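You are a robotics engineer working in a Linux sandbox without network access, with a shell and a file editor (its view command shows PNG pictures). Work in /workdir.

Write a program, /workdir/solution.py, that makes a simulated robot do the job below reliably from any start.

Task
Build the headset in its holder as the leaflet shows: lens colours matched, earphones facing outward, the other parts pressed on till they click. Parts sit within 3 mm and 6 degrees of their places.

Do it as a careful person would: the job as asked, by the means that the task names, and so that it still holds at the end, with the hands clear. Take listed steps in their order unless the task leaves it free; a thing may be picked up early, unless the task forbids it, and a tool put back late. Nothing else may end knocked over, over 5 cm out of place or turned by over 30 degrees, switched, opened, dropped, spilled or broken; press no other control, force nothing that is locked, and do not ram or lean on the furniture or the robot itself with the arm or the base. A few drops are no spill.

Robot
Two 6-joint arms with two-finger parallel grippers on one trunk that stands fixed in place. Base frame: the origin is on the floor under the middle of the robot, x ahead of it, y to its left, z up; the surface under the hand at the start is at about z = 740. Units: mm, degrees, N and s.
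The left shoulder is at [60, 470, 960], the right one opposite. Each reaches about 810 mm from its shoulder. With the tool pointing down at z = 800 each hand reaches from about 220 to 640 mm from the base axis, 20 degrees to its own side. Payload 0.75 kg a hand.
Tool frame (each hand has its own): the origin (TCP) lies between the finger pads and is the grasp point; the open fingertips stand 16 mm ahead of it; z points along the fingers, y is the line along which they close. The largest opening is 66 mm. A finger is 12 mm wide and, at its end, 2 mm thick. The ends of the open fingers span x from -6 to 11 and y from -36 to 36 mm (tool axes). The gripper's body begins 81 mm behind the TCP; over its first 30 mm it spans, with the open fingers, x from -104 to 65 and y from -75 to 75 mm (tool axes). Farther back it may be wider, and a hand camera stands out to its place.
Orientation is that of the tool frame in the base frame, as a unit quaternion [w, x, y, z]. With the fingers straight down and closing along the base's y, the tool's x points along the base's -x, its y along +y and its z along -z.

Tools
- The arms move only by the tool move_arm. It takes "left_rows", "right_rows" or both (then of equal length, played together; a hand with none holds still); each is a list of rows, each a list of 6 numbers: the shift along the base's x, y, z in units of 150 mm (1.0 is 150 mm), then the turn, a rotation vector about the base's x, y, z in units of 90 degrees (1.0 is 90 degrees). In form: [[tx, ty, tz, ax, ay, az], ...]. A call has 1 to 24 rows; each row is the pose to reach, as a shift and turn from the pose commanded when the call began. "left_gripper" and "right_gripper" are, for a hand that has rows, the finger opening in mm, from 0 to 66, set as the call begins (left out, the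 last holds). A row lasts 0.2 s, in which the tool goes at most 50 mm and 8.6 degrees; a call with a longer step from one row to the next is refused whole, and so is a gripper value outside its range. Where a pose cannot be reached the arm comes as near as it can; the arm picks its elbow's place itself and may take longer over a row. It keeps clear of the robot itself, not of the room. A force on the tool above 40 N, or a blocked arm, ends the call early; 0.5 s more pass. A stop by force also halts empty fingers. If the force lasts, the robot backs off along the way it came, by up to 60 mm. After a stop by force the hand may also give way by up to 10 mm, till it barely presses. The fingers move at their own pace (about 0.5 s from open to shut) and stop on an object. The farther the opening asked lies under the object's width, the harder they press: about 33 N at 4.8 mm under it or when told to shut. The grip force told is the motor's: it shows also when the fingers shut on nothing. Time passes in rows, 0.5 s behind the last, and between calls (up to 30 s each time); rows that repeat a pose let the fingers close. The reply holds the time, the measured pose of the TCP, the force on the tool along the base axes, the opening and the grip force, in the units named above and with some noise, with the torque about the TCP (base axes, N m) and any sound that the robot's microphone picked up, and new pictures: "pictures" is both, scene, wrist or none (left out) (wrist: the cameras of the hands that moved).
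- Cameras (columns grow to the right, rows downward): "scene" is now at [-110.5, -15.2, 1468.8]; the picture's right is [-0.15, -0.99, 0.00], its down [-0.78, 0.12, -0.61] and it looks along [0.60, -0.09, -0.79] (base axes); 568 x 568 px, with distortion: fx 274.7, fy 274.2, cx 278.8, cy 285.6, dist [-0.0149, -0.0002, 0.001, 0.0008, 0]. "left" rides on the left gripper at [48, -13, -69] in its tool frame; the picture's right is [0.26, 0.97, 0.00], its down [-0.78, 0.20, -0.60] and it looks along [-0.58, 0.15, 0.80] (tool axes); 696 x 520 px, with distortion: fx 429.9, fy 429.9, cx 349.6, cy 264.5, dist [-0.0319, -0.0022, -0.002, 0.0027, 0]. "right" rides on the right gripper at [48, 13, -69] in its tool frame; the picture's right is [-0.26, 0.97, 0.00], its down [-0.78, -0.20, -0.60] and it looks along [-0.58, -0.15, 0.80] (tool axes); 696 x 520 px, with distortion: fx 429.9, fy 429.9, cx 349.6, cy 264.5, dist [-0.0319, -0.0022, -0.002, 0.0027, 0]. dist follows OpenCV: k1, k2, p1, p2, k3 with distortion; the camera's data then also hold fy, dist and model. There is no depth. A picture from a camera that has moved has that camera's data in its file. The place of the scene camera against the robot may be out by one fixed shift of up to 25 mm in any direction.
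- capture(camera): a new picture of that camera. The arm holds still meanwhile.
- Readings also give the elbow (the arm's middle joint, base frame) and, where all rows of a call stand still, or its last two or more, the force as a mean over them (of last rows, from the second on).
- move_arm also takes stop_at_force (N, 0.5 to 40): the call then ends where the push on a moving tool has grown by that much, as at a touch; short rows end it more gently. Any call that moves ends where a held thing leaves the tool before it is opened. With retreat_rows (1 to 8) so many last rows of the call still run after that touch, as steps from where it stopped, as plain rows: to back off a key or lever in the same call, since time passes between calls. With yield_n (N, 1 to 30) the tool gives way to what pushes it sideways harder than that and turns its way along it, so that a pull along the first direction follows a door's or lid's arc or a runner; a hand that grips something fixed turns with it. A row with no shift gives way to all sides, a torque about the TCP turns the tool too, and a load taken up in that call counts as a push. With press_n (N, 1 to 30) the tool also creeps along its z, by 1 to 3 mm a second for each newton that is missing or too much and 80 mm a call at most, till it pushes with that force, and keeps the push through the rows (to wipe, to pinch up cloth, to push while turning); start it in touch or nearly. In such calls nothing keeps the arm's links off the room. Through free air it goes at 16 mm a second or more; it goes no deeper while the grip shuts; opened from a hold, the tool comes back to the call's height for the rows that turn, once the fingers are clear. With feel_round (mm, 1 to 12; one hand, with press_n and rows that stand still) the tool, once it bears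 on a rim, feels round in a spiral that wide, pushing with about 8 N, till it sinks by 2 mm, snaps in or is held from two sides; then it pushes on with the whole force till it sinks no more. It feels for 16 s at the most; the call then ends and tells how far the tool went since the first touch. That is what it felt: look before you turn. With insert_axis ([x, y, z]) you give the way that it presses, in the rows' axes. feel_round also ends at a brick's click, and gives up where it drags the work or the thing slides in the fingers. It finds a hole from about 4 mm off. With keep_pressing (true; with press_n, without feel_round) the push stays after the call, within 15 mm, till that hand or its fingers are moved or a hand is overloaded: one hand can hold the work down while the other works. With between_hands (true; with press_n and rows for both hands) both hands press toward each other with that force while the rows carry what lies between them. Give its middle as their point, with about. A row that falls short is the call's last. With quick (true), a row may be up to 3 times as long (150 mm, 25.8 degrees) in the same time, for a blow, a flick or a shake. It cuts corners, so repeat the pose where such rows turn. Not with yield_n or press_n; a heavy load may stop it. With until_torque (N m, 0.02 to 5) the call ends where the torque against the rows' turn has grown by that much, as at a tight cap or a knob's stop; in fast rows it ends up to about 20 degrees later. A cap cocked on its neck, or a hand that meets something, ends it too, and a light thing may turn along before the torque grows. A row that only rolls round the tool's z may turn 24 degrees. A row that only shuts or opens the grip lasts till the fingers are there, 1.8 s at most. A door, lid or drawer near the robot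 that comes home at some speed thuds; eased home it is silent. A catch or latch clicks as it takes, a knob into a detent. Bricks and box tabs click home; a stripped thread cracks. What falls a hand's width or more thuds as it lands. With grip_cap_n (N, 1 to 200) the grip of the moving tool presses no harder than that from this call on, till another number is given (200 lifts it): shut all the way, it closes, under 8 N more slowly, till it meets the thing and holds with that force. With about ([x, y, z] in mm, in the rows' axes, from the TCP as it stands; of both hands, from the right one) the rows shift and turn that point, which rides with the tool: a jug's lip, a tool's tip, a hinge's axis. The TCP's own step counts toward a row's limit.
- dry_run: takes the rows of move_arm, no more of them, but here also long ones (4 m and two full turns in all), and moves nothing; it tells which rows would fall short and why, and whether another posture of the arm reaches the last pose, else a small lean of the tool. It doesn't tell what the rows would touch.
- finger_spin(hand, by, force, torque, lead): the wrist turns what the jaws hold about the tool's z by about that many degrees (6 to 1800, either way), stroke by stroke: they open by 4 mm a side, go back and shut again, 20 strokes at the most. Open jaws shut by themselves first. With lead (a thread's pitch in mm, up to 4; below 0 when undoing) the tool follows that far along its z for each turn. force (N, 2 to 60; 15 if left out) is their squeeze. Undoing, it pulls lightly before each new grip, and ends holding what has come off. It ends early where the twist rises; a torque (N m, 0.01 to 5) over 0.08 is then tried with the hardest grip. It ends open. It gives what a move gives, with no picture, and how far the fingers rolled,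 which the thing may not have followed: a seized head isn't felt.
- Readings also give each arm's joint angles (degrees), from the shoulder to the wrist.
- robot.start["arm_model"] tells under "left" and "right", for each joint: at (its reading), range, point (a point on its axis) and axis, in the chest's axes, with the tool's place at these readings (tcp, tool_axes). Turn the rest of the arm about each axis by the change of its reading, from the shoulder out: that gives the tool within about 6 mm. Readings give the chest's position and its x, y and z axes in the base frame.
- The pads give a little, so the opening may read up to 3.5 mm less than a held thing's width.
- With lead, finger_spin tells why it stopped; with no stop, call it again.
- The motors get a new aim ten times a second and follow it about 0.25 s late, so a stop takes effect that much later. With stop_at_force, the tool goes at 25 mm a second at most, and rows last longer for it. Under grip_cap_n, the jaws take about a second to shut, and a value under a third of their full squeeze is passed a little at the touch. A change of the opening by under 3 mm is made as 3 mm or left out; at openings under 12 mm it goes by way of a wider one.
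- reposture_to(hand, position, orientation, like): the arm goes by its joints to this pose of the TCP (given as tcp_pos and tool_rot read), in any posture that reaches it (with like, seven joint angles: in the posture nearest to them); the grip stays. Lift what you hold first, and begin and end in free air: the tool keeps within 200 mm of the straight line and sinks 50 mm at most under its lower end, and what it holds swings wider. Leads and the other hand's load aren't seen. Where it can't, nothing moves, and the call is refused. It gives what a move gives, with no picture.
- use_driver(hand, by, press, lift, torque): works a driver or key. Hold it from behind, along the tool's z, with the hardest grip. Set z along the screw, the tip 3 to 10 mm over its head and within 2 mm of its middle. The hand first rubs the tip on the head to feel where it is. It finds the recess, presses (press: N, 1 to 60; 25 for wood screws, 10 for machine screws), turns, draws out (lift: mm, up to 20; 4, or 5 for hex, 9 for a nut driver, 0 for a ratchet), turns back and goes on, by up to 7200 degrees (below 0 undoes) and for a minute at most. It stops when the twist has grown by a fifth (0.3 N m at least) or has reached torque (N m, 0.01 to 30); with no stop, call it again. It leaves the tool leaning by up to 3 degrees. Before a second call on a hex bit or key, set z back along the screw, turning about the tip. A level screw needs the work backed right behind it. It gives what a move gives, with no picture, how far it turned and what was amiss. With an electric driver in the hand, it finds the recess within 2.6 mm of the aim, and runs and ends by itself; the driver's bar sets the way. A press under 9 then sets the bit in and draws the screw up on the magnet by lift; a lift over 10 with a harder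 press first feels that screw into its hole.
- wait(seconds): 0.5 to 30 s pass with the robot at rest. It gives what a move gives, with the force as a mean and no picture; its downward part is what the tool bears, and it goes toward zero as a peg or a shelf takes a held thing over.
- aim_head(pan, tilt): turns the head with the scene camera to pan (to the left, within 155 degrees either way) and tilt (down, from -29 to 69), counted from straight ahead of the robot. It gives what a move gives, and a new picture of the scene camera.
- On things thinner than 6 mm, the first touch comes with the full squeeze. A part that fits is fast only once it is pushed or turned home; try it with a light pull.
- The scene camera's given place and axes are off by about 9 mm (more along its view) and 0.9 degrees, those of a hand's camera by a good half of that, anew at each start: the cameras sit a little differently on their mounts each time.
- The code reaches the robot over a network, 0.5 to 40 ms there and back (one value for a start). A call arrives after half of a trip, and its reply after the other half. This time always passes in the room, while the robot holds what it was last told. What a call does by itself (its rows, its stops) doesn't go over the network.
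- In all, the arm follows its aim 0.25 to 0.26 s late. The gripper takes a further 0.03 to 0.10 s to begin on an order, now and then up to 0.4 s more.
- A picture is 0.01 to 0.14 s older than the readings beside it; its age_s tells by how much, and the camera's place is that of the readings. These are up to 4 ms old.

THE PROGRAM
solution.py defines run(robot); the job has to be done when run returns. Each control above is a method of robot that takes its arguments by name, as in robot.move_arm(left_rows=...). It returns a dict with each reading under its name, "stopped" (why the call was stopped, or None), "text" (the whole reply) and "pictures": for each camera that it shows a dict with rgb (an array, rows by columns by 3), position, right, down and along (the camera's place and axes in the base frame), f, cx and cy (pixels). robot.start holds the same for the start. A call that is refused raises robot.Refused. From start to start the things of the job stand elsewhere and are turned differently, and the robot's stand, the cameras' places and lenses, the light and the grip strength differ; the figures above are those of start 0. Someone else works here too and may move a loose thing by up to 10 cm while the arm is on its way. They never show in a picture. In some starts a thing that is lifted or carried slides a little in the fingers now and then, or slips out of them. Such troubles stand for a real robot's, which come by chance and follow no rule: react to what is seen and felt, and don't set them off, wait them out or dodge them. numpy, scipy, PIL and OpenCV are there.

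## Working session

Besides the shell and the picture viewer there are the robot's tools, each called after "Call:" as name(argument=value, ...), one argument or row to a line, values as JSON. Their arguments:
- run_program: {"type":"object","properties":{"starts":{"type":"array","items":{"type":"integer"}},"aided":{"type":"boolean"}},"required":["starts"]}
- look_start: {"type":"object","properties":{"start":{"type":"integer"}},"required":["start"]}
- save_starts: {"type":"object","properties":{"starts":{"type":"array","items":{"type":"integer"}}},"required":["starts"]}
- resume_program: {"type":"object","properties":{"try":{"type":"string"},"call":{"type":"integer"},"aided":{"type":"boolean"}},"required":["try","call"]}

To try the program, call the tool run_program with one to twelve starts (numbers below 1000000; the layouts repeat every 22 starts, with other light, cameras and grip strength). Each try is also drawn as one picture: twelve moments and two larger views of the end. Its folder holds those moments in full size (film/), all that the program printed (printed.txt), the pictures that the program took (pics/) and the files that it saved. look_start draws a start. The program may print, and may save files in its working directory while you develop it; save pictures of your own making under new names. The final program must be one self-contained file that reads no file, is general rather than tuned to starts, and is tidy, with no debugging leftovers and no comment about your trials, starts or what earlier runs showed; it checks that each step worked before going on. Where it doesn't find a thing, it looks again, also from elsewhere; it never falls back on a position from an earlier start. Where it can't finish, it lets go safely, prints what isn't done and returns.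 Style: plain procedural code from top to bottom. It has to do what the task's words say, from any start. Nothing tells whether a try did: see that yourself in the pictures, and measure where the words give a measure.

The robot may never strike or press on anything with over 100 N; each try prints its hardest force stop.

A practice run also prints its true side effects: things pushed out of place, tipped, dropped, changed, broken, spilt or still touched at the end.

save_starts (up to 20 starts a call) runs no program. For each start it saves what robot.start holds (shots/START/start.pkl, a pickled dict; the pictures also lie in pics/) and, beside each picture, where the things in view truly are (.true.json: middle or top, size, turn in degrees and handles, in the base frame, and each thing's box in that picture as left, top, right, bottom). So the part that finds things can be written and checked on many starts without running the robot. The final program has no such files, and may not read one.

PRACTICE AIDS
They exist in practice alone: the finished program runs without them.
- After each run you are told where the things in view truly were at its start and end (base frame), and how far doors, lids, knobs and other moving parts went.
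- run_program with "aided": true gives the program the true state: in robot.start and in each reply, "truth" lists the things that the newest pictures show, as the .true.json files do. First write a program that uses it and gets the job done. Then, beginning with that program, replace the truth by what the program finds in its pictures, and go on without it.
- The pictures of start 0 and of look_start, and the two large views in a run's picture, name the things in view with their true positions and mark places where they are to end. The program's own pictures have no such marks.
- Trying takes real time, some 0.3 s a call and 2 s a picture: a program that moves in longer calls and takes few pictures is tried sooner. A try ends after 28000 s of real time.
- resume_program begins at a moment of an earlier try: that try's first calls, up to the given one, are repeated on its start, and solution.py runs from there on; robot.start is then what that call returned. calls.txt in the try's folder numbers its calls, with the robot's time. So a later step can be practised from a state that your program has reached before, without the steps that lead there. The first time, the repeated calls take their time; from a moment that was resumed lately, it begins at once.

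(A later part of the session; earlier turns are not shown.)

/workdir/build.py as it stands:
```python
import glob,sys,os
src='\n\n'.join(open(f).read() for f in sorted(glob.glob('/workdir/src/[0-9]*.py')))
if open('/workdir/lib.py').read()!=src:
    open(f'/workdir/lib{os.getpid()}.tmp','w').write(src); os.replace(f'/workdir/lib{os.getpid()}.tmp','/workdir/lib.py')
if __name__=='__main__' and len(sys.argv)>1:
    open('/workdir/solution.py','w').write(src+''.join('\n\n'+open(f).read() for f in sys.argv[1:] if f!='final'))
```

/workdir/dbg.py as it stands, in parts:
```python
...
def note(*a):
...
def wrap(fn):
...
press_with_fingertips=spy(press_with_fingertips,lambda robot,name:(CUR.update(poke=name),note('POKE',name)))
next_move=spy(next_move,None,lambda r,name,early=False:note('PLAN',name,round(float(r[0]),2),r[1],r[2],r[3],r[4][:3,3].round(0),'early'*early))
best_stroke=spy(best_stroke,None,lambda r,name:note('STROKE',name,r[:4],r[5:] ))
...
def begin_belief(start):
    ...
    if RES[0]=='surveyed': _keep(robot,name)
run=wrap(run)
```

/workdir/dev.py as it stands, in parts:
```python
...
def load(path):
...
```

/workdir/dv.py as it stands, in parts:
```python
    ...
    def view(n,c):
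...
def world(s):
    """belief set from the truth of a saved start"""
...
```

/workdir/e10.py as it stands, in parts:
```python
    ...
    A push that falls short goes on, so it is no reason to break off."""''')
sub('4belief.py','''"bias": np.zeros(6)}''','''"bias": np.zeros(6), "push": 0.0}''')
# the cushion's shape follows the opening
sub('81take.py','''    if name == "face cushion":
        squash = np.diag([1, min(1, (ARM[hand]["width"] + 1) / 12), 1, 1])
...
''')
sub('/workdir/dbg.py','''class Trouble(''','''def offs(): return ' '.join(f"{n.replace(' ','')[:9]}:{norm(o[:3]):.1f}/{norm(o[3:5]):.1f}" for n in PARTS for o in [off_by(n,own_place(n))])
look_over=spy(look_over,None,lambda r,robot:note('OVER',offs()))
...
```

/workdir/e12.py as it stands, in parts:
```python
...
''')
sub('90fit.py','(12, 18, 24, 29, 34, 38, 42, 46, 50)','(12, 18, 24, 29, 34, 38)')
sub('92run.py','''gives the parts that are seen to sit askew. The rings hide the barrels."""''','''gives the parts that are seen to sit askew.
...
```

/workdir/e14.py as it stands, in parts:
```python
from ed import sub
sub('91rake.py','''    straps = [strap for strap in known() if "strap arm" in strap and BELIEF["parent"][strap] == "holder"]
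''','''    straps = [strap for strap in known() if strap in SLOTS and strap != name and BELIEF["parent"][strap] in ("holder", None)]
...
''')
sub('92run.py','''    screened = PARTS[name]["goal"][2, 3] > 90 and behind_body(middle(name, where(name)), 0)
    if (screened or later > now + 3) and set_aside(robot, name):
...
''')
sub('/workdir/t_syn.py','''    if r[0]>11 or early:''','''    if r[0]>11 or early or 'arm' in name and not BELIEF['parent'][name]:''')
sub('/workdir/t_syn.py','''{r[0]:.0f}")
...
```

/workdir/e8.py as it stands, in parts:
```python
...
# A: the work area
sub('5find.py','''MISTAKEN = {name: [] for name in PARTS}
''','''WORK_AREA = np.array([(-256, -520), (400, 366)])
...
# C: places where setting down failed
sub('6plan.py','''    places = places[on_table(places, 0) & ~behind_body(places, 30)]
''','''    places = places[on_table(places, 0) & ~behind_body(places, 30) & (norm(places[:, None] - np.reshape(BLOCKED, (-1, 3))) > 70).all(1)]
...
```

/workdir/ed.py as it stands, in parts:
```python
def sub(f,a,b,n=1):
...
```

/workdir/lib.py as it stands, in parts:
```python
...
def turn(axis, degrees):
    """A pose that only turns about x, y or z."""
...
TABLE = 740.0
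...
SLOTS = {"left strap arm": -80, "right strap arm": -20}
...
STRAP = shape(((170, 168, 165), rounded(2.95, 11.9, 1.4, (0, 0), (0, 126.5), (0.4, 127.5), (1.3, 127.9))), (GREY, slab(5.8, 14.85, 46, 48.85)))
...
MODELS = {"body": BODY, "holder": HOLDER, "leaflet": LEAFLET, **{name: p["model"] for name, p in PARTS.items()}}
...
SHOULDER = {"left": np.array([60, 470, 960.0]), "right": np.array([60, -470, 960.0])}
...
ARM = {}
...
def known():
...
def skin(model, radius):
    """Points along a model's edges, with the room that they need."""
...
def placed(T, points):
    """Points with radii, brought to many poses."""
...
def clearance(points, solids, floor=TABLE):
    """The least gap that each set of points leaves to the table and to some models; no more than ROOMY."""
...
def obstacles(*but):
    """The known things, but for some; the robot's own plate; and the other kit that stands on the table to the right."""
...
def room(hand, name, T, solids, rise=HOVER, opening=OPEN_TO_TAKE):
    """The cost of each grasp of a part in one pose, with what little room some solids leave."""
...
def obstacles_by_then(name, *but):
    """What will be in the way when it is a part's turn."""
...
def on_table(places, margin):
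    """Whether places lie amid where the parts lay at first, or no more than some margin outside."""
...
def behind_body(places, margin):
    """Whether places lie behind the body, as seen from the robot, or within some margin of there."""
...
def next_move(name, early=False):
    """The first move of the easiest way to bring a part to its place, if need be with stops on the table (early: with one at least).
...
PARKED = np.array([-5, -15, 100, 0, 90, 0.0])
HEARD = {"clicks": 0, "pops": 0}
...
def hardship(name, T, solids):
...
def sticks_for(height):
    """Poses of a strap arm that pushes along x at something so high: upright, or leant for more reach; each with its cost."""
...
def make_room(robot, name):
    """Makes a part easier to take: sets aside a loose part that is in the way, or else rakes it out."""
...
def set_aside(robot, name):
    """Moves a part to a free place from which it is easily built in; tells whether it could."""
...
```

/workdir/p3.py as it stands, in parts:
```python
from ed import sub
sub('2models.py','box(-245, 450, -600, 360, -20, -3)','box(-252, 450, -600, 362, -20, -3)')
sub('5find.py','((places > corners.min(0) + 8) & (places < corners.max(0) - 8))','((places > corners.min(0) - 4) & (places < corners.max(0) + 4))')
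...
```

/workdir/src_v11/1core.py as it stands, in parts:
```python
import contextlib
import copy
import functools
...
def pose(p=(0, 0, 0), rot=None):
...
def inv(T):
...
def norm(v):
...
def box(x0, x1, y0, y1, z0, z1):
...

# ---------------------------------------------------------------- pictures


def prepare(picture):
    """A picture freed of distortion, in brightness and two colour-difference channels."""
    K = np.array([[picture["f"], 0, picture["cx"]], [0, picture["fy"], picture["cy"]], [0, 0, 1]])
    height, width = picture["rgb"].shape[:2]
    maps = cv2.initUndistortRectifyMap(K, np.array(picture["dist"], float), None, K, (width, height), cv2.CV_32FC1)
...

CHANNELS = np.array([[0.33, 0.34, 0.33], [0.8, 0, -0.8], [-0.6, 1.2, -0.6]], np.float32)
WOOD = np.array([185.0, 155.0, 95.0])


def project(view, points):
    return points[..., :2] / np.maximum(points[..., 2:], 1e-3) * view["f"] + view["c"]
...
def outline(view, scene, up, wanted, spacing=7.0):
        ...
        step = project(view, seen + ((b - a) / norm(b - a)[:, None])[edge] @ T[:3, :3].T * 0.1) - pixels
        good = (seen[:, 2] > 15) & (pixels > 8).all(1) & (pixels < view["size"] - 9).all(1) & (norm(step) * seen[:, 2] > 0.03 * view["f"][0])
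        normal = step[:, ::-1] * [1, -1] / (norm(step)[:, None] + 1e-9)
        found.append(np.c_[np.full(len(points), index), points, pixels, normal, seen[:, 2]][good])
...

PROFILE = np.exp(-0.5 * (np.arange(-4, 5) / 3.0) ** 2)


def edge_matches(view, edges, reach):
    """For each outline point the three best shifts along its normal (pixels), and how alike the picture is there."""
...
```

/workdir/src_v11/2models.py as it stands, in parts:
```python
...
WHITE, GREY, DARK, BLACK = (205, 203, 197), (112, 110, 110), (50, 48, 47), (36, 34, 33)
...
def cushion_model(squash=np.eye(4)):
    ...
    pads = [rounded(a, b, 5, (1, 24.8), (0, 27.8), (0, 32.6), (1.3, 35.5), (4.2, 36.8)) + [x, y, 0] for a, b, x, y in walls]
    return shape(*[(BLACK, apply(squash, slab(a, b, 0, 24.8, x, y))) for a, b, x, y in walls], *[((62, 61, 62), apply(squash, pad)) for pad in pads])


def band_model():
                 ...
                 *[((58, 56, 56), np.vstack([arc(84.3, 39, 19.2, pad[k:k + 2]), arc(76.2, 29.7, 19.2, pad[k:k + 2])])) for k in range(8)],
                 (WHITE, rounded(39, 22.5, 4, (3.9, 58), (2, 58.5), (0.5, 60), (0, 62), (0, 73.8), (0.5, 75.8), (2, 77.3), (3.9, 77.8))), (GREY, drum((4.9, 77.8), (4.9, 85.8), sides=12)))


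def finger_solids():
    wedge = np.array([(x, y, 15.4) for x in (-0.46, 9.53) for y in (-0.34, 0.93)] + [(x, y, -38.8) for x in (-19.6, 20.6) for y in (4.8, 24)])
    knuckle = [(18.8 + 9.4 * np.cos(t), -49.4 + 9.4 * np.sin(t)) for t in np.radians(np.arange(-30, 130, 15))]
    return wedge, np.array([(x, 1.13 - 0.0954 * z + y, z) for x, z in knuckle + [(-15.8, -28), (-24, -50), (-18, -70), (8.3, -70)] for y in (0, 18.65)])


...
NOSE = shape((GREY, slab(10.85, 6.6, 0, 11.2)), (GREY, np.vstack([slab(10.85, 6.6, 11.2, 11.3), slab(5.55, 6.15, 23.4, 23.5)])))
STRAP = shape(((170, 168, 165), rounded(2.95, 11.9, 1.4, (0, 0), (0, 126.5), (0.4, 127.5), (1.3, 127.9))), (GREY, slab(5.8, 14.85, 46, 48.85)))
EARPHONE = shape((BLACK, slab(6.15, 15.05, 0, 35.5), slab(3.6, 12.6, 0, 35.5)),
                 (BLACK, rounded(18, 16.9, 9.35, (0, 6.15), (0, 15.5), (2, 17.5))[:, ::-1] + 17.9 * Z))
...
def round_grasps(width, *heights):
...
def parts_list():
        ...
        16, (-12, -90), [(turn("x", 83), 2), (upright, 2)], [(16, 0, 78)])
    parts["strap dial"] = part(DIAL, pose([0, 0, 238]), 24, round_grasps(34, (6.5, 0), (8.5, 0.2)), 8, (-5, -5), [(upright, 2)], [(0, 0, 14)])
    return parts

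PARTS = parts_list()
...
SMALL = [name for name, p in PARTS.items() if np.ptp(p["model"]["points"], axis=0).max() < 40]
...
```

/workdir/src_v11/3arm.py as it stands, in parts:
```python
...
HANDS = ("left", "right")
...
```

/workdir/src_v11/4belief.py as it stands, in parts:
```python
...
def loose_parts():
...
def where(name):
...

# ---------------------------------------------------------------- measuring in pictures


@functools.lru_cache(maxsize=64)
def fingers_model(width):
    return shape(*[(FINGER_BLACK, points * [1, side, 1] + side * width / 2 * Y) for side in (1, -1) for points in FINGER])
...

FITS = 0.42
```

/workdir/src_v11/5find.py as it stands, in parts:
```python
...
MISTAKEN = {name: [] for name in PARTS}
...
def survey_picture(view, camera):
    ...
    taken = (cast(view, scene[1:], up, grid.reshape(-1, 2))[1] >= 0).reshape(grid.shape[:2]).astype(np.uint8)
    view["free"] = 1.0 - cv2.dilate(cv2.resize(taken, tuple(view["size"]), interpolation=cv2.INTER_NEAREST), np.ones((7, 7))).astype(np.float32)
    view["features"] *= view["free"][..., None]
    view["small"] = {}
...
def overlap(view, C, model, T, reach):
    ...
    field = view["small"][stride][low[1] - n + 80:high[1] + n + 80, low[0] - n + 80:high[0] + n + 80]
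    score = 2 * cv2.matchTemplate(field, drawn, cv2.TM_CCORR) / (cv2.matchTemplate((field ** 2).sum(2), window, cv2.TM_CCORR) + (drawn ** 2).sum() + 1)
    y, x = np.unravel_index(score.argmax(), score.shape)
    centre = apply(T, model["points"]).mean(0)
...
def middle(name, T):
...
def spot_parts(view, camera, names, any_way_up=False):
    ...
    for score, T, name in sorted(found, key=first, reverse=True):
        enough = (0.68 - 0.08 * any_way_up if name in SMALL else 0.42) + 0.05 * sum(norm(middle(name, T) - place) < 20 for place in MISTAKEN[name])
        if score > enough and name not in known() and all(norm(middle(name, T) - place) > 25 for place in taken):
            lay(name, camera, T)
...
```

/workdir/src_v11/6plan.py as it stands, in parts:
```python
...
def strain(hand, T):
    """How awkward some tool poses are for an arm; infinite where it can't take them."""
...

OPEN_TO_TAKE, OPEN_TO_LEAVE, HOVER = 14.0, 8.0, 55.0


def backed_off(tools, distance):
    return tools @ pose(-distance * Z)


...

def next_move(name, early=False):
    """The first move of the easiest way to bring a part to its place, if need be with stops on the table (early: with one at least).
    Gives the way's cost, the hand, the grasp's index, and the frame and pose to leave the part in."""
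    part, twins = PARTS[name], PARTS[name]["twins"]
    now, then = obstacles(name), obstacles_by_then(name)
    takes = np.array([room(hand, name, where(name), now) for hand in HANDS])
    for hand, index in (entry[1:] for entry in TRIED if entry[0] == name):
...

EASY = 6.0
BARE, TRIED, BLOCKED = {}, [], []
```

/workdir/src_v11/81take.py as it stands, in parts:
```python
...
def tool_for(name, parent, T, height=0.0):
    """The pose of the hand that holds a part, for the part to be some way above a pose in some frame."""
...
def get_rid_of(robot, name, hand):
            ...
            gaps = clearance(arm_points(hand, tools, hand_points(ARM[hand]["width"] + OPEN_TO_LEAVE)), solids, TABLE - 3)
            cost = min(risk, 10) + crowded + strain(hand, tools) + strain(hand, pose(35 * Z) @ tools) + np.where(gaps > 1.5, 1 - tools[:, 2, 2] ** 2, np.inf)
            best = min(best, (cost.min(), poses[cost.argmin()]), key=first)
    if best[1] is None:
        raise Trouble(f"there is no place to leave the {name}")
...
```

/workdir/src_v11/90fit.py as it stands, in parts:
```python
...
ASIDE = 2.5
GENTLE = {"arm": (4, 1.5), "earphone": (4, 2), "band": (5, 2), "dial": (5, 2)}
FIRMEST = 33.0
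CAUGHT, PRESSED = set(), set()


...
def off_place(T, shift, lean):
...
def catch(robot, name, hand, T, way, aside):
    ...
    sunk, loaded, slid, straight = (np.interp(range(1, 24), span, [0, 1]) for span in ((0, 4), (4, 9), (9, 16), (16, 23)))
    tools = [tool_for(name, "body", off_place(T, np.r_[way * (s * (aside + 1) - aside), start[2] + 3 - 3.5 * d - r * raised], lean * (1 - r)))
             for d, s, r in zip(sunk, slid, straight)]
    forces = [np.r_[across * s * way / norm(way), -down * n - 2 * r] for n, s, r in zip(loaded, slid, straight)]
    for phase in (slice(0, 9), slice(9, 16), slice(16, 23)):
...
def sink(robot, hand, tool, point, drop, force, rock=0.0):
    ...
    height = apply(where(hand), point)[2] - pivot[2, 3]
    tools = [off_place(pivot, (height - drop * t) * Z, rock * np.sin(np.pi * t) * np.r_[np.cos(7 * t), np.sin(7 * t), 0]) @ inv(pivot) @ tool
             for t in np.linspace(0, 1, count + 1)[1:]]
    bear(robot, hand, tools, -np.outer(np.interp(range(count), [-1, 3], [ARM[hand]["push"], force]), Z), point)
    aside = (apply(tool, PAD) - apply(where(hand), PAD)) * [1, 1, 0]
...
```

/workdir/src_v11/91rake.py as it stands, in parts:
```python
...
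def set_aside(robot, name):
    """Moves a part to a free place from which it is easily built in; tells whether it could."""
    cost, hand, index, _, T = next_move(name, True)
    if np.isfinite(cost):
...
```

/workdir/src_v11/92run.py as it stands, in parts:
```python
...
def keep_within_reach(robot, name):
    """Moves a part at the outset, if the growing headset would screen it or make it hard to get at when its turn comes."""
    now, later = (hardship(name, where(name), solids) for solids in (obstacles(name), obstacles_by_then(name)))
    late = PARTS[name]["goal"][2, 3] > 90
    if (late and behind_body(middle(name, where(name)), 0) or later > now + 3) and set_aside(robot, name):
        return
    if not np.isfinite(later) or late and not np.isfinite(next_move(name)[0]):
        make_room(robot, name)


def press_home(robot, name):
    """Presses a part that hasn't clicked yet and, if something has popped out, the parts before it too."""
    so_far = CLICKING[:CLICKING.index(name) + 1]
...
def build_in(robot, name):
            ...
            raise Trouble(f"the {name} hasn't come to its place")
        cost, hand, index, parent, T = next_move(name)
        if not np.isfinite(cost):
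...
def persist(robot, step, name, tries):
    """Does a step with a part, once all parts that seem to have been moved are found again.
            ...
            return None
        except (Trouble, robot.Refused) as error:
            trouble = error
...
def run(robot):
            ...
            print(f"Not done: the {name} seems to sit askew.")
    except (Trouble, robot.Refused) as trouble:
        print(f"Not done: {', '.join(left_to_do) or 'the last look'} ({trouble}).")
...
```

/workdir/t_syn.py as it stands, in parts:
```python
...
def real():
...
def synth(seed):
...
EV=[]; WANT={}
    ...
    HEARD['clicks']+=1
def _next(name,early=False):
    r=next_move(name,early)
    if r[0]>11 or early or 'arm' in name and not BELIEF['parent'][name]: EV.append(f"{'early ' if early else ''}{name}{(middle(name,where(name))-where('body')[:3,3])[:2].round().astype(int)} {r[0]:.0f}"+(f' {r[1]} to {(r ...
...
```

```bash
cd /workdir; cat > e15.py <<'EOF'
from ed import sub
sub('1core.py','import contextlib\n','''"""Builds the headset in its holder, part by part in the leaflet's order.

Neither the arms' readings nor the cameras' mounts are exact. So one Kalman filter keeps the poses of the arms, the cameras and
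all things, and corrects them by fitting solid models to the edges in every picture. Each part is taken in a grasp that also
suits its place (with a stop on the table where none does), slid into its place, and pressed until it is heard to click.
When a step goes wrong, the hands are freed, the part is looked for anew and the step is tried again.

Units are mm, degrees and N. A pose is a 4 x 4 matrix; a nudge is a shift and a rotation vector in six numbers.
"""

import contextlib
''')
# constants before use
sub('1core.py','''CHANNELS = np.array([[0.33, 0.34, 0.33], [0.8, 0, -0.8], [-0.6, 1.2, -0.6]], np.float32)
WOOD = np.array([185.0, 155.0, 95.0])


''','')
sub('1core.py','''PROFILE = np.exp(-0.5 * (np.arange(-4, 5) / 3.0) ** 2)


''','')
sub('1core.py','''---- pictures

''','''---- pictures

CHANNELS = np.array([[0.33, 0.34, 0.33], [0.8, 0, -0.8], [-0.6, 1.2, -0.6]], np.float32)
WOOD = np.array([185.0, 155.0, 95.0])
PROFILE = np.exp(-0.5 * (np.arange(-4, 5) / 3.0) ** 2)

''')
sub('4belief.py','''

FITS = 0.42
''','')
sub('4belief.py','''---- measuring in pictures

''','''---- measuring in pictures

FITS = 0.42  # the share of a thing's outline that has to show where it is believed to be

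''')
sub('6plan.py','''

EASY = 6.0
BARE, TRIED, BLOCKED = {}, [], []
''','')
sub('6plan.py','''OPEN_TO_TAKE, OPEN_TO_LEAVE, HOVER = 14.0, 8.0, 55.0
''','''OPEN_TO_TAKE, OPEN_TO_LEAVE, HOVER = 14.0, 8.0, 55.0
EASY = 6.0  # up to this cost, a part goes straight to its place
BARE = {}  # the outline of the area in which the parts were found
TRIED = []  # grasps tried since a part was last moved well
BLOCKED = []  # places where a part didn't come down
''')
# long lines
sub('1core.py','''        good = (seen[:, 2] > 15) & (pixels > 8).all(1) & (pixels < view["size"] - 9).all(1) & (norm(step) * seen[:, 2] > 0.03 * view["f"][0])
''','''        inside = (pixels > 8).all(1) & (pixels < view["size"] - 9).all(1)
        good = inside & (seen[:, 2] > 15) & (norm(step) * seen[:, 2] > 0.03 * view["f"][0])
''')
sub('2models.py','''for a, b, x, y in walls], *[((62, 61, 62)''','''for a, b, x, y in walls],
                 *[((62, 61, 62)''')
sub('2models.py','''(3.9, 77.8))), (GREY, drum''','''(3.9, 77.8))),
                 (GREY, drum''')
sub('2models.py','''    wedge = np.array([(x, y, 15.4) for x in (-0.46, 9.53) for y in (-0.34, 0.93)] + [(x, y, -38.8) for x in (-19.6, 20.6) for y in (4.8, 24)])
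''','''    wedge = np.vstack([box(-0.46, 9.53, -0.34, 0.93, 15.4, 15.4)[::2], box(-19.6, 20.6, 4.8, 24, -38.8, -38.8)[::2]])
''')
sub('2models.py','''    return wedge, np.array([(x, 1.13 - 0.0954 * z + y, z) for x, z in knuckle + [(-15.8, -28), (-24, -50), (-18, -70), (8.3, -70)] for y in (0, 18.65)])
''','''    root = knuckle + [(-15.8, -28), (-24, -50), (-18, -70), (8.3, -70)]
    return wedge, np.array([(x, 1.13 - 0.0954 * z + y, z) for x, z in root for y in (0, 18.65)])
''')
sub('2models.py','''(1.3, 127.9))), (GREY, slab''','''(1.3, 127.9))),
              (GREY, slab''')
sub('2models.py','''round_grasps(34, (6.5, 0), (8.5, 0.2)), 8, (-5, -5)''','''round_grasps(34, (6.5, 0), (8.5, 0.2)),
                               8, (-5, -5)''')
sub('5find.py','''    view["free"] = 1.0 - cv2.dilate(cv2.resize(taken, tuple(view["size"]), interpolation=cv2.INTER_NEAREST), np.ones((7, 7))).astype(np.float32)
''','''    taken = cv2.resize(taken, tuple(view["size"]), interpolation=cv2.INTER_NEAREST)
    view["free"] = 1.0 - cv2.dilate(taken, np.ones((7, 7))).astype(np.float32)
''')
sub('5find.py','''    score = 2 * cv2.matchTemplate(field, drawn, cv2.TM_CCORR) / (cv2.matchTemplate((field ** 2).sum(2), window, cv2.TM_CCORR) + (drawn ** 2).sum() + 1)
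''','''    both = cv2.matchTemplate((field ** 2).sum(2), window, cv2.TM_CCORR) + (drawn ** 2).sum() + 1
    score = 2 * cv2.matchTemplate(field, drawn, cv2.TM_CCORR) / both
''')
sub('5find.py','''        enough = (0.68 - 0.08 * any_way_up if name in SMALL else 0.42) + 0.05 * sum(norm(middle(name, T) - place) < 20 for place in MISTAKEN[name])
''','''        mistakes = sum(norm(middle(name, T) - place) < 20 for place in MISTAKEN[name])
        enough = (0.68 - 0.08 * any_way_up if name in SMALL else 0.42) + 0.05 * mistakes
''')
sub('81take.py','''strain(hand, pose(35 * Z) @ tools) + np.where(gaps > 1.5, 1 - tools[:, 2, 2] ** 2, np.inf)
''','''strain(hand, pose(35 * Z) @ tools)
            cost += np.where(gaps > 1.5, 1 - tools[:, 2, 2] ** 2, np.inf)
''')
sub('90fit.py','''    tools = [tool_for(name, "body", off_place(T, np.r_[way * (s * (aside + 1) - aside), start[2] + 3 - 3.5 * d - r * raised], lean * (1 - r)))
             for d, s, r in zip(sunk, slid, straight)]
''','''    shifts = np.c_[np.outer(slid * (aside + 1) - aside, way), start[2] + 3 - 3.5 * sunk - straight * raised]
    tools = [tool_for(name, "body", off_place(T, shift, lean * (1 - r))) for shift, r in zip(shifts, straight)]
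''')
sub('90fit.py','''    tools = [off_place(pivot, (height - drop * t) * Z, rock * np.sin(np.pi * t) * np.r_[np.cos(7 * t), np.sin(7 * t), 0]) @ inv(pivot) @ tool
             for t in np.linspace(0, 1, count + 1)[1:]]
''','''    pivots = [off_place(pivot, (height - drop * t) * Z, rock * np.sin(np.pi * t) * np.r_[np.cos(7 * t), np.sin(7 * t), 0])
              for t in np.linspace(0, 1, count + 1)[1:]]
    tools = np.array(pivots) @ inv(pivot) @ tool
''')
sub('90fit.py','''GENTLE = {"arm": (4, 1.5), "earphone": (4, 2), "band": (5, 2), "dial": (5, 2)}
FIRMEST = 33.0
CAUGHT, PRESSED = set(), set()
''','''GENTLE = {"arm": (4, 1.5), "earphone": (4, 2), "band": (5, 2), "dial": (5, 2)}  # the push down and across while sliding
FIRMEST = 33.0  # once the force reads this much, a push isn't made harder
CAUGHT = set()  # parts that have been slid toward their places before
PRESSED = set()  # parts that the fingertips have pressed since they were put in
''')
sub('92run.py','''        except (Trouble, robot.Refused) as error:''','''        except Exception as error:''')
sub('92run.py','''    except (Trouble, robot.Refused) as trouble:''','''    except Exception as trouble:''',0)
EOF
python3 e15.py && python3 build.py && awk 'length>140 {print FILENAME": "FNR": "length": "$0}' src/*.py; tail -30 src/92run.py; grep -n "FITS" src/4belief.py; python3 -m pyflakes lib.py 2>&1 | head
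```

```text
            step(robot, name)
            return None
        except Exception as error:
            trouble = error
    return trouble


def run(robot):
    begin_belief(robot.start)
    left_to_do = list(PARTS)
    try:
        survey(robot)
        for name in loose_parts():
            persist(robot, keep_within_reach, name, 3)
        for name in PARTS:
            trouble = persist(robot, build_in, name, 6)
            if trouble:
                raise trouble
            left_to_do.remove(name)
        for name in look_over(robot):
            print(f"Not done: the {name} seems to sit askew.")
    except Exception as trouble:
        print(f"Not done: {', '.join(left_to_do) or 'the last look'} ({trouble}).")
    try:
        if left_to_do:
            free_hands(robot)
        for hand in HANDS:
            park(robot, hand)
    except Exception as trouble:
        print(f"The hands aren't clear: {trouble}.")
132:FITS = 0.42  # the share of a thing's outline that has to show where it is believed to be
235:        bad = {name: fit for name, fit in fits.items() if fit < min(FITS, min(fits.values()) + 0.1)}
python3.13: No module named pyflakes
```

```bash
cd /workdir; cat > e16.py <<'EOF'
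from ed import sub
sub('2models.py','''    wedge = np.vstack([box(-0.46, 9.53, -0.34, 0.93, 15.4, 15.4)[::2], box(-19.6, 20.6, 4.8, 24, -38.8, -38.8)[::2]])
''','''    tip = [(x, y, 15.4) for x in (-0.46, 9.53) for y in (-0.34, 0.93)]
    wedge = np.array(tip + [(x, y, -38.8) for x in (-19.6, 20.6) for y in (4.8, 24)])
''')
s=open('src/92run.py').read()
i=s.index('def run(robot):')
s=s[:i]+'''def withdraw(robot, trouble):
    """Brings both hands clear of the work; after a trouble, they first let go of what they hold."""
    for _ in range(3):
        try:
            if trouble:
                free_hands(robot)
            for hand in HANDS:
                park(robot, hand)
            return
        except Exception as error:
            trouble = error
    print(f"Not done: the hands aren't clear ({trouble}).")


def run(robot):
    begin_belief(robot.start)
    left_to_do, trouble = list(PARTS), None
    try:
        survey(robot)
        for name in loose_parts():
            persist(robot, keep_within_reach, name, 3)
        for name in PARTS:
            trouble = persist(robot, build_in, name, 6)
            if trouble:
                break
            left_to_do.remove(name)
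        for name in [] if trouble else look_over(robot):
            print(f"Not done: the {name} seems to sit askew.")
    except Exception as error:
        trouble = error
    if trouble:
        print(f"Not done: {', '.join(left_to_do) or 'the last look'} ({trouble}).")
    withdraw(robot, trouble)
'''
open('src/92run.py','w').write(s)
sub('/workdir/dbg.py','run=wrap(run)','''def loud(fn):
    def g(*a,**k):
        try: return fn(*a,**k)
        except Trouble: raise
        except Exception as e:
            if not getattr(e,'told',0): note('BUG',traceback.format_exc()[-900:]); print('BUG',repr(e)[:200]); e.told=1
            raise
    return g
survey,keep_within_reach,build_in,free_hands,find_again,look_over,park=map(loud,(survey,keep_within_reach,build_in,free_hands,find_again,look_over,park))
run=wrap(run)''')
EOF
python3 e16.py; python3 build.py; export OMP_NUM_THREADS=1 FAR=745; (python3 t_syn.py 209 &  python3 t_syn.py 238; wait); python3 - <<'EOF'
import pickle,numpy as np
R=pickle.load(open('/workdir/real.pkl','rb'))
print(np.round(R['body']).astype(int).tolist())
for n in R:
    if n!='body':
        a=np.array(R[n]); print(n,a.min(0).round(),a.max(0).round(),[tuple(p.round().astype(int).tolist()) for p in a if p[0]>70 and abs(p[1])<180])
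EOF
```

```text
209 FAIL right earphone [547 -15] 35s early right earphone[ 124 -143] inf|early left earphone[  86 -181] 7|nose guard[-115 -124] 12|left strap arm[ -80 -178] 12 right to [-105.  -62.]|left strap arm[-167  -45] 5 left to [-547.  102.]|right earphone[ 124 -143] inf|RAKE right earphone[ 124 -143] inf|TROUBLE no hand can get at the right earphone|right earphone[ 124 -143] inf|RAKE right earphone[ 124 -143] inf|TROUBLE no hand can get at the right earphone
238 FAIL orange lens ring [547 -15] 256s RAKE orange lens ring[107  56] inf|early left strap arm[ -80 -178] 12 right to [-137.  139.]|RAKE orange lens ring[107  56] inf|TROUBLE no hand can get at the orange lens ring|RAKE orange lens ring[107  56] inf|TROUBLE no hand can get at the orange lens ring|RAKE orange lens ring[107  56] inf|TROUBLE no hand can get at the orange lens ring|early right earphone[122 -97] inf|RAKE right earphone[122 -97] 7 lean 14|nose guard[-184 -266] 12|orange lens ring[107  56] inf|RAKE orange lens ring[107  56] inf|TROUBLE no hand can get at the orange lens ring|orange lens ring[107  56] inf|RAKE orange lens ring[107  56] inf|TROUBLE no hand can get at the orange lens ring
[[447, -115], [547, 85], [497, -115], [497, -65], [597, 35], [497, 35], [547, 35], [497, 35], [497, 35], [497, 35], [497, -115], [547, -115], [547, 35], [497, -65], [547, -15], [547, -15], [497, 35], [497, -65], [497, 85], [497, -15], [547, -15], [497, -65]]
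nose guard [-225. -290.] [135. 326.] [(102, 59), (135, -143), (128, -13)]
blue lens barrel [-239.   60.] [117. 336.] [(117, 129)]
orange lens barrel [-221.  -52.] [ 97. 275.] [(83, 161), (97, 157), (94, 150)]
blue lens ring [-206. -191.] [151. 346.] [(118, 24), (110, 13)]
orange lens ring [-214. -230.] [127. 166.] [(127, 65)]
face cushion [-136.  190.] [173. 291.] []
left earphone [-186. -264.] [125. 181.] [(125, -44), (119, -77), (84, -145), (82, -158)]
right earphone [-215. -343.] [125. 141.] [(78, -145), (125, -140)]
head band [ -54. -378.] [ 218. -189.] []
strap dial [-203. -355.] [127. 221.] [(76, -162), (81, -148), (127, 105), (112, -71), (116, -98)]
```

```bash
cd /workdir; export OMP_NUM_THREADS=1 FAR=745; cat > t_209.py <<'EOF'
from t_syn import *
import lib
for s in range(22):
    world(s); b=where('body')[:3,3]
    o=[]
    for n in loose_parts():
        m=middle(n,where(n)); d=min(norm(m[:2]-SHOULDER[h][:2]) for h in HANDS)
        if d>655: o.append(f"{n}{(m-b)[:2].round().astype(int)} d{d:.0f} h{hardship(n,where(n),obstacles(n)):.0f}")
    print(s,b[:2].round(),o)
synth(209); n='right earphone'
print(where(n).round(2))
for nm,sol in (('now',obstacles(n)),('then',obstacles_by_then(n))):
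    for h in HANDS:
        r=room(h,n,where(n),sol); i=np.flatnonzero(np.isfinite(r))
        print(nm,h,[(int(k),round(float(r[k]),1),int(np.degrees(np.arccos(-(where(n)@PARTS[n]['grasps'][k])[2,2])))) for k in i])
print(next_move(n)); print(next_move(n,True)[:3])
print({k:(middle(k,where(k))-where('body')[:3,3])[:2].round().tolist() for k in known()})
EOF
python3 t_209.py
```

```text
0 [ 447. -115.] []
1 [547.  85.] ['nose guard[102  59] d673 hinf', 'blue lens ring[151 227] d657 h1']
2 [ 497. -115.] []
3 [497. -65.] ['blue lens ring[118  24] d701 hinf']
4 [597.  35.] ['head band[ 143 -240] d730 h5', 'strap dial[  25 -135] d673 hinf']
5 [497.  35.] []
6 [547.  35.] ['strap dial[  81 -148] d671 hinf']
7 [497.  35.] []
8 [497.  35.] []
9 [497.  35.] ['orange lens ring[127  65] d675 h3']
10 [ 497. -115.] ['orange lens barrel[ 83 161] d671 h1']
11 [ 547. -115.] []
12 [547.  35.] ['strap dial[127 105] d697 h2']
13 [497. -65.] []
14 [547. -15.] ['orange lens barrel[ 97 157] d670 h1', 'right earphone[ 125 -140] d688 h2']
15 [547. -15.] ['strap dial[112 -71] d712 hinf']
16 [497.  35.] []
17 [497. -65.] ['head band[ 218 -296] d664 h1']
18 [497.  85.] ['nose guard[128 -13] d691 hinf']
19 [497. -15.] ['blue lens ring[110  13] d720 hinf', 'strap dial[116 -98] d658 h1']
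20 [547. -15.] ['orange lens barrel[ 94 150] d671 h1']
21 [497. -65.] []
[[  -1.      0.07    0.    676.57]
 [  -0.07   -1.      0.   -157.16]
 [   0.      0.      1.    740.1 ]
 [   0.      0.      0.      1.  ]]
now left []
now right []
then left []
then right []
(np.float64(inf), 'left', np.int64(0), None, array([[  0.26,   0.  ,  -0.97, 395.82],
       [ -0.97,   0.  ,  -0.26,  70.11],
       [  0.  ,   1.  ,   0.  , 756.9 ],
       [  0.  ,   0.  ,   0.  ,   1.  ]]))
(np.float64(inf), 'left', np.int64(0))
{'body': [0.0, 0.0], 'holder': [-19.0, -45.0], 'leaflet': [285.0, -13.0], 'nose guard': [-115.0, -124.0], 'blue lens barrel': [-147.0, 322.0], 'orange lens barrel': [-109.0, -55.0], 'blue lens ring': [-196.0, -21.0], 'orange lens ring': [-138.0, -269.0], 'face cushion': [86.0, 250.0], 'left strap arm': [-80.0, -178.0], 'right strap arm': [-20.0, -178.0], 'left earphone': [86.0, -181.0], 'right earphone': [124.0, -143.0], 'head band': [40.0, -332.0], 'strap dial': [14.0, 142.0]}
```

```bash
cd /workdir; export OMP_NUM_THREADS=1 FAR=745; cat > t_238.py <<'EOF'
from t_syn import *
import lib
synth(238); name='orange lens ring'
print({k:(middle(k,where(k))-where('body')[:3,3])[:2].round().tolist() for k in known()})
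T, later, cleared = where(name), obstacles_by_then(name), obstacles_by_then(name, *loose_parts())
straps=list(SLOTS)
takes = {(strap, hand): 2 * room(hand, strap, where(strap), obstacles(strap)) for strap in straps for hand in HANDS}
print({k:int(np.isfinite(v).sum()) for k,v in takes.items()})
points, centre = placed(T, skin(MODELS[name], 0)), middle(name, T) * [1, 1, 0]
sticks = sticks_for(points[:, 2].max() - TABLE - 4)
for ang in range(0,360,10):
    heading=turn('z',ang); way=heading[:3,0]
    behind = centre + way * (((points[:, :3] - centre) @ way).min() - 11) + (TABLE + 4) * Z
    o=[]
    for length in range(25,200,12):
        if clearance((points + np.r_[length * way, 0])[None], obstacles(name), 0) < 1: o.append('blk'); break
        if not on_table(centre + length * way, 90): o.append('off'); break
        o.append(f"{hardship(name, pose(length * way) @ T, cleared):.0f}")
    st=[]
    for hand in HANDS:
        for lean,stick in sticks:
            start=pose(behind)@heading@stick
            if clearance(placed(start[None], skin(STRAP, 0)), obstacles('left strap arm', name), 0).min() > 4:
                r=room(hand,'left strap arm',start,obstacles('left strap arm'),30,0)
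                if np.isfinite(r).any(): st.append((hand[0],round(float(r.min()),1),int(np.isfinite(r+takes['left strap arm',hand]).sum())))
    print(ang,' '.join(o),sorted(st)[:3],len(st))
EOF
python3 t_238.py
```

```text
{'body': [0.0, 0.0], 'holder': [-19.0, -45.0], 'leaflet': [301.0, 64.0], 'nose guard': [-184.0, -266.0], 'blue lens barrel': [52.0, 263.0], 'orange lens barrel': [-192.0, 18.0], 'blue lens ring': [-204.0, -191.0], 'orange lens ring': [107.0, 56.0], 'face cushion': [-89.0, 211.0], 'left strap arm': [-80.0, -178.0], 'right strap arm': [-20.0, -178.0], 'left earphone': [-126.0, -269.0], 'right earphone': [122.0, -97.0], 'head band': [-58.0, -331.0], 'strap dial': [-155.0, -125.0]}
{('left strap arm', 'left'): 0, ('left strap arm', 'right'): 112, ('right strap arm', 'left'): 0, ('right strap arm', 'right'): 96}
0 inf inf inf inf inf inf blk [('l', 1.2, 0), ('l', 1.2, 0), ('l', 1.3, 0)] 17
10 inf inf inf inf inf inf blk [('l', 1.2, 0), ('l', 1.2, 0), ('l', 1.5, 0)] 14
20 inf inf inf inf inf inf off [('l', 1.2, 0), ('l', 1.2, 0), ('l', 1.4, 0)] 16
30 inf inf inf inf inf inf off [('l', 1.2, 0), ('l', 1.2, 0), ('l', 1.6, 0)] 22
40 inf inf inf inf inf inf inf off [('l', 1.2, 0), ('l', 1.2, 0), ('l', 1.4, 0)] 24
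50 inf inf inf inf inf inf inf inf off [('l', 1.4, 0), ('l', 1.4, 0), ('l', 1.4, 0)] 16
60 inf inf inf inf inf inf inf inf inf off [('l', 1.4, 0), ('l', 1.4, 0), ('l', 1.5, 0)] 22
70 inf inf inf 5 3 3 3 3 2 2 2 2 off [('l', 1.4, 0), ('l', 1.4, 0), ('l', 1.5, 0)] 20
80 inf inf inf 4 3 2 2 2 1 1 1 1 1 1 1 [('l', 1.5, 0), ('l', 1.5, 0), ('l', 2.0, 0)] 10
90 inf inf inf inf 2 1 1 1 1 1 1 1 1 1 1 [('l', 1.7, 0), ('l', 1.7, 0), ('l', 2.1, 0)] 10
100 inf inf inf inf 3 1 1 1 1 1 1 1 0 blk [('l', 1.8, 0), ('l', 1.8, 0), ('l', 2.3, 0)] 10
110 inf inf inf inf inf 2 1 1 1 1 0 0 0 blk [('l', 2.2, 0), ('l', 2.2, 0), ('l', 2.7, 0)] 12
120 inf inf blk [('l', 2.7, 0), ('l', 2.7, 0), ('l', 3.0, 0)] 14
130 inf blk [('l', 2.7, 0), ('l', 2.7, 0), ('l', 2.8, 0)] 14
140 inf blk [('l', 3.0, 0), ('l', 3.0, 0), ('l', 4.4, 0)] 10
150 blk [('l', 3.0, 0), ('l', 3.0, 0), ('l', 3.1, 0)] 8
160 blk [('l', 2.6, 0), ('l', 2.6, 0), ('l', 3.1, 0)] 6
170 blk [('l', 2.6, 0), ('l', 2.6, 0), ('l', 3.2, 0)] 8
180 blk [('l', 2.2, 0), ('l', 2.2, 0), ('l', 2.6, 0)] 4
190 blk [('l', 1.8, 0), ('l', 1.8, 0), ('l', 2.2, 0)] 4
200 blk [('l', 1.7, 0), ('l', 1.7, 0), ('l', 2.1, 0)] 6
210 blk [('l', 1.4, 0), ('l', 1.4, 0), ('l', 1.9, 0)] 10
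220 inf blk [('l', 1.4, 0), ('l', 1.4, 0), ('l', 1.5, 0)] 12
230 inf blk [('l', 1.4, 0), ('l', 1.4, 0), ('l', 1.5, 0)] 12
240 inf inf blk [('l', 1.4, 0), ('l', 1.4, 0), ('l', 1.4, 0)] 14
250 inf inf inf blk [('l', 1.1, 0), ('l', 1.1, 0), ('l', 1.2, 0)] 16
260 inf inf inf inf inf inf inf inf blk [('l', 1.0, 0), ('l', 1.0, 0), ('l', 1.2, 0)] 16
270 inf inf inf inf inf inf inf inf blk [('l', 1.0, 0), ('l', 1.0, 0), ('l', 1.2, 0)] 12
280 inf inf inf inf inf inf inf inf blk [('l', 1.0, 0), ('l', 1.0, 0), ('l', 1.2, 0)] 10
290 inf inf inf inf inf inf inf inf inf inf inf inf inf inf inf [('l', 1.2, 0), ('l', 1.2, 0), ('l', 1.4, 0)] 16
300 inf inf inf inf inf inf inf inf inf inf inf inf inf inf inf [('l', 1.2, 0), ('l', 1.2, 0), ('l', 1.4, 0)] 18
310 inf inf inf inf inf inf inf inf inf inf inf blk [('l', 1.2, 0), ('l', 1.2, 0), ('l', 1.5, 0)] 20
320 inf inf inf inf inf inf inf inf inf blk [('l', 1.2, 0), ('l', 1.2, 0), ('l', 1.6, 0)] 20
330 inf inf inf inf inf inf inf inf blk [('l', 1.2, 0), ('l', 1.5, 0), ('l', 1.5, 0)] 20
340 inf inf inf inf inf inf inf blk [('l', 1.2, 0), ('l', 1.4, 0), ('l', 1.5, 0)] 17
350 inf inf inf inf inf inf blk [('l', 1.2, 0), ('l', 1.4, 0), ('l', 1.4, 0)] 12
```

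```bash
cd /workdir; export OMP_NUM_THREADS=1 FAR=745; cat > e17.py <<'EOF'
from ed import sub
sub('92run.py','''    now, later = (hardship(name, where(name), solids) for solids in (obstacles(name), obstacles_by_then(name)))
    late = PARTS[name]["goal"][2, 3] > 90
    if (late and behind_body(middle(name, where(name)), 0) or later > now + 3) and set_aside(robot, name):
        return
    if not np.isfinite(later) or late and not np.isfinite(next_move(name)[0]):
        make_room(robot, name)
''','''    late = PARTS[name]["goal"][2, 3] > 90
    for _ in range(2):
        now, later = (hardship(name, where(name), solids) for solids in (obstacles(name), obstacles_by_then(name)))
        if (late and behind_body(middle(name, where(name)), 0) or later > now + 3) and set_aside(robot, name):
            return
        if np.isfinite(later) and (not late or np.isfinite(next_move(name)[0])):
            return
        make_room(robot, name)
''')
EOF
python3 e17.py; python3 build.py; cat > t_real.py <<'EOF'
from t_syn import *
import lib,t_syn
for s in map(int,sys.argv[1:]):
    world(s)
    for x in (TRIED,BLOCKED,CAUGHT,PRESSED): x.clear()
    HEARD.update(clicks=0,pops=0)
    for h in HANDS: ARM[h]['q']=PARKED.copy()
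    EV.clear(); t=time.time(); r=sim()
    print(s,r,where('body')[:2,3].astype(int),f'{time.time()-t:.0f}s','|'.join(EV),flush=True)
EOF
(python3 t_real.py 1 3 4 6 12 &  (python3 t_syn.py 209; python3 t_real.py 14 15 18 19); wait)
```

```text
209 ok [547 -15] 20s early right earphone[ 124 -143] inf|early left earphone[  86 -181] 7|early right earphone[ 124 -143] 8|nose guard[-115 -124] 12|left strap arm[ -80 -178] 12 right to [-105.  -62.]|left strap arm[-167  -45] 5 left to [-547.  102.]
14 ok [547 -15] 12s early right earphone[ 125 -140] 7|nose guard[-11 166] 12|left strap arm[ -80 -178] 11 right to [-122.  120.]|left strap arm[-167   75] 4 left to [-547.  102.]
1 ok [547  85] 59s RAKE nose guard[102  59] 9 lean 0|nose guard[102 132] 12
15 ok [547 -15] 40s early strap dial[112 -71] inf|RAKE strap dial[112 -71] 7 lean 14|early strap dial[ 112 -132] 11|nose guard[-137 -177] 12|left strap arm[ -80 -178] 11 right to [-135.  130.]|left strap arm[-167   75] 4 left to [-547.  102.]
3 ok [497 -65] 43s RAKE blue lens ring[118  24] 7 lean 14|early left earphone[119 -77] 5|nose guard[ 135 -143] 12
18 ok [497  85] 59s RAKE nose guard[128 -13] 7 lean 0|nose guard[141  22] 12
4 ok [597  35] 62s head band[ 143 -240] 14|strap dial[  25 -135] inf|RAKE strap dial[  25 -135] 6 lean 14|strap dial[  48 -144] inf|RAKE strap dial[  48 -144] 6 lean 14|left strap arm[ -80 -178] 12 right to [-132. -127.]|left strap arm[-187  -95] 5 left to [-597.   52.]
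19 ok [497 -15] 63s RAKE blue lens ring[110  13] 11 lean 29|early strap dial[116 -98] 8|nose guard[  30 -204] 12
6 ok [547  35] 96s early strap dial[  81 -148] inf|strap dial[  81 -148] inf|RAKE strap dial[  81 -148] 5 lean 14|strap dial[  59 -136] inf|RAKE strap dial[  59 -136] 4 lean 14
12 ok [547  35] 10s early strap dial[127 105] 10|nose guard[-166   33] 12
```

```bash
cd /workdir; export OMP_NUM_THREADS=1 FAR=745; cat > e18.py <<'EOF'
from ed import sub
sub('6plan.py','''def next_move(name, early=False):
    """The first move of the easiest way to bring a part to its place, if need be with stops on the table (early: with one at least).
    Gives the way's cost, the hand, the grasp's index, and the frame and pose to leave the part in."""
    part, twins = PARTS[name], PARTS[name]["twins"]
    now, then = obstacles(name), obstacles_by_then(name)
''','''def next_move(name, now, early=False):
    """The first move of the easiest way to bring a part from amid some solids to its place, if need be with stops on the table
    (early: with one at least). Gives the way's cost, the hand, the grasp's index, and the frame and pose to leave the part in."""
    part, twins, then = PARTS[name], PARTS[name]["twins"], obstacles_by_then(name)
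''')
sub('91rake.py','next_move(name, True)','next_move(name, obstacles(name), True)')
sub('92run.py','T = next_move(name)','T = next_move(name, obstacles(name))')
sub('92run.py','np.isfinite(next_move(name)[0])','np.isfinite(next_move(name, obstacles_by_then(name))[0])')
sub('/workdir/dbg.py','lambda r,name,early=False:note','lambda r,name,now,early=False:note')
sub('/workdir/t_syn.py','''def _next(name,early=False):
    r=next_move(name,early)''','''def _next(name,now,early=False):
    r=next_move(name,now,early)''')
EOF
python3 e18.py; python3 build.py; (python3 t_real.py 0 1 2 3 4 5 6 7 8 9 10 11 12 13 &  (python3 t_syn.py 209 130 181 197; python3 t_real.py 14 15 16 17 18 19 20 21); wait) | sort -n
```

```text
Still running in the background as job /tmp/bash_jobs.1000/06b5afb0aa50 (pid 13509).
```

```bash
cat /tmp/bash_jobs.1000/06b5afb0aa50/stdout /tmp/bash_jobs.1000/06b5afb0aa50/stderr
```

```text
0 ok [ 447 -115] 70s early left earphone[125 -44] 4|early strap dial[  76 -162] 3|nose guard[ -86 -108] 16
1 ok [547  85] 53s RAKE nose guard[102  59] 9 lean 0|nose guard[102 132] 12
2 ok [ 497 -115] 6s 
3 ok [497 -65] 39s RAKE blue lens ring[118  24] 7 lean 14|early left earphone[119 -77] 5|nose guard[ 135 -143] 12
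4 ok [597  35] 22s left strap arm[ -80 -178] 12 right to [-132. -127.]|left strap arm[-187  -95] 5 left to [-597.   52.]
5 ok [497  35] 12s 
6 ok [547  35] 5s early strap dial[  81 -148] inf
7 ok [497  35] 9s 
8 ok [497  35] 17s 
9 ok [497  35] 10s early left earphone[  84 -145] 4
10 ok [ 497 -115] 11s 
11 ok [ 547 -115] 10s nose guard[  49 -164] 12
12 ok [547  35] 10s early strap dial[127 105] 10|nose guard[-166   33] 12
13 ok [497 -65] 31s early right earphone[  78 -145] 4|nose guard[-167  -94] 11
14 ok [547 -15] 11s early right earphone[ 125 -140] 7|nose guard[-11 166] 12|left strap arm[ -80 -178] 11 right to [-122.  120.]|left strap arm[-167   75] 4 left to [-547.  102.]
15 ok [547 -15] 38s early strap dial[112 -71] inf|RAKE strap dial[112 -71] 7 lean 14|early strap dial[ 112 -132] 11|nose guard[-137 -177] 12|left strap arm[ -80 -178] 11 right to [-135.  130.]|left strap arm[-167   75] 4 left to [-547.  102.]
16 ok [497  35] 14s early left earphone[  82 -158] 5
17 ok [497 -65] 6s 
18 ok [497  85] 53s RAKE nose guard[128 -13] 7 lean 0|nose guard[141  22] 12
19 ok [497 -15] 56s RAKE blue lens ring[110  13] 11 lean 29|early strap dial[116 -98] 8|nose guard[  30 -204] 12
20 ok [547 -15] 46s head band[ 135 -266] 14|left strap arm[ -80 -178] 11 right to [-135.   62.]|left strap arm[-197   45] 4 left to [-547.  102.]|head band[ 135 -266] 14
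21 ok [497 -65] 11s 
130 ok [547 -15] 86s RAKE blue lens ring[112  69] inf|early left strap arm[ -80 -178] 13 right to [-82. -77.]|RAKE blue lens ring[112  69] 16 lean 29|early strap dial[104 -94] inf|RAKE strap dial[104 -94] 6 lean 14|early strap dial[ 104 -143] 11|nose guard[-131  -99] 13|left strap arm[-107   15] 5 left to [-547.  102.]
181 ok [547 -15] 115s RAKE blue lens ring[122 101] inf|early left strap arm[ -80 -178] 12 right to [-82. 137.]|RAKE blue lens ring[122 101] 12 lean 0|nose guard[-108  -42] 13|left strap arm[-107  195] 4 left to [-547.  102.]
197 ok [547 -15] 132s early strap dial[135 103] inf|RAKE strap dial[135 103] inf|early left strap arm[ -80 -178] 13 right to [-122.  150.]|RAKE strap dial[135 103] 12 lean 0|early strap dial[104 141] 11|left strap arm[-167  105] 4 left to [-547.  102.]
209 ok [547 -15] 20s early right earphone[ 124 -143] inf|early left earphone[  86 -181] 7|early right earphone[ 124 -143] 8|nose guard[-115 -124] 12|left strap arm[ -80 -178] 12 right to [-105.  -62.]|left strap arm[-167  -45] 5 left to [-547.  102.]
```

```bash
cd /workdir; python3 build.py dbg.py; python3 -c "import ast;ast.parse(open('solution.py').read())"; rm -rf src_v12; cp -r src src_v12
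```

```text
(no output)
```

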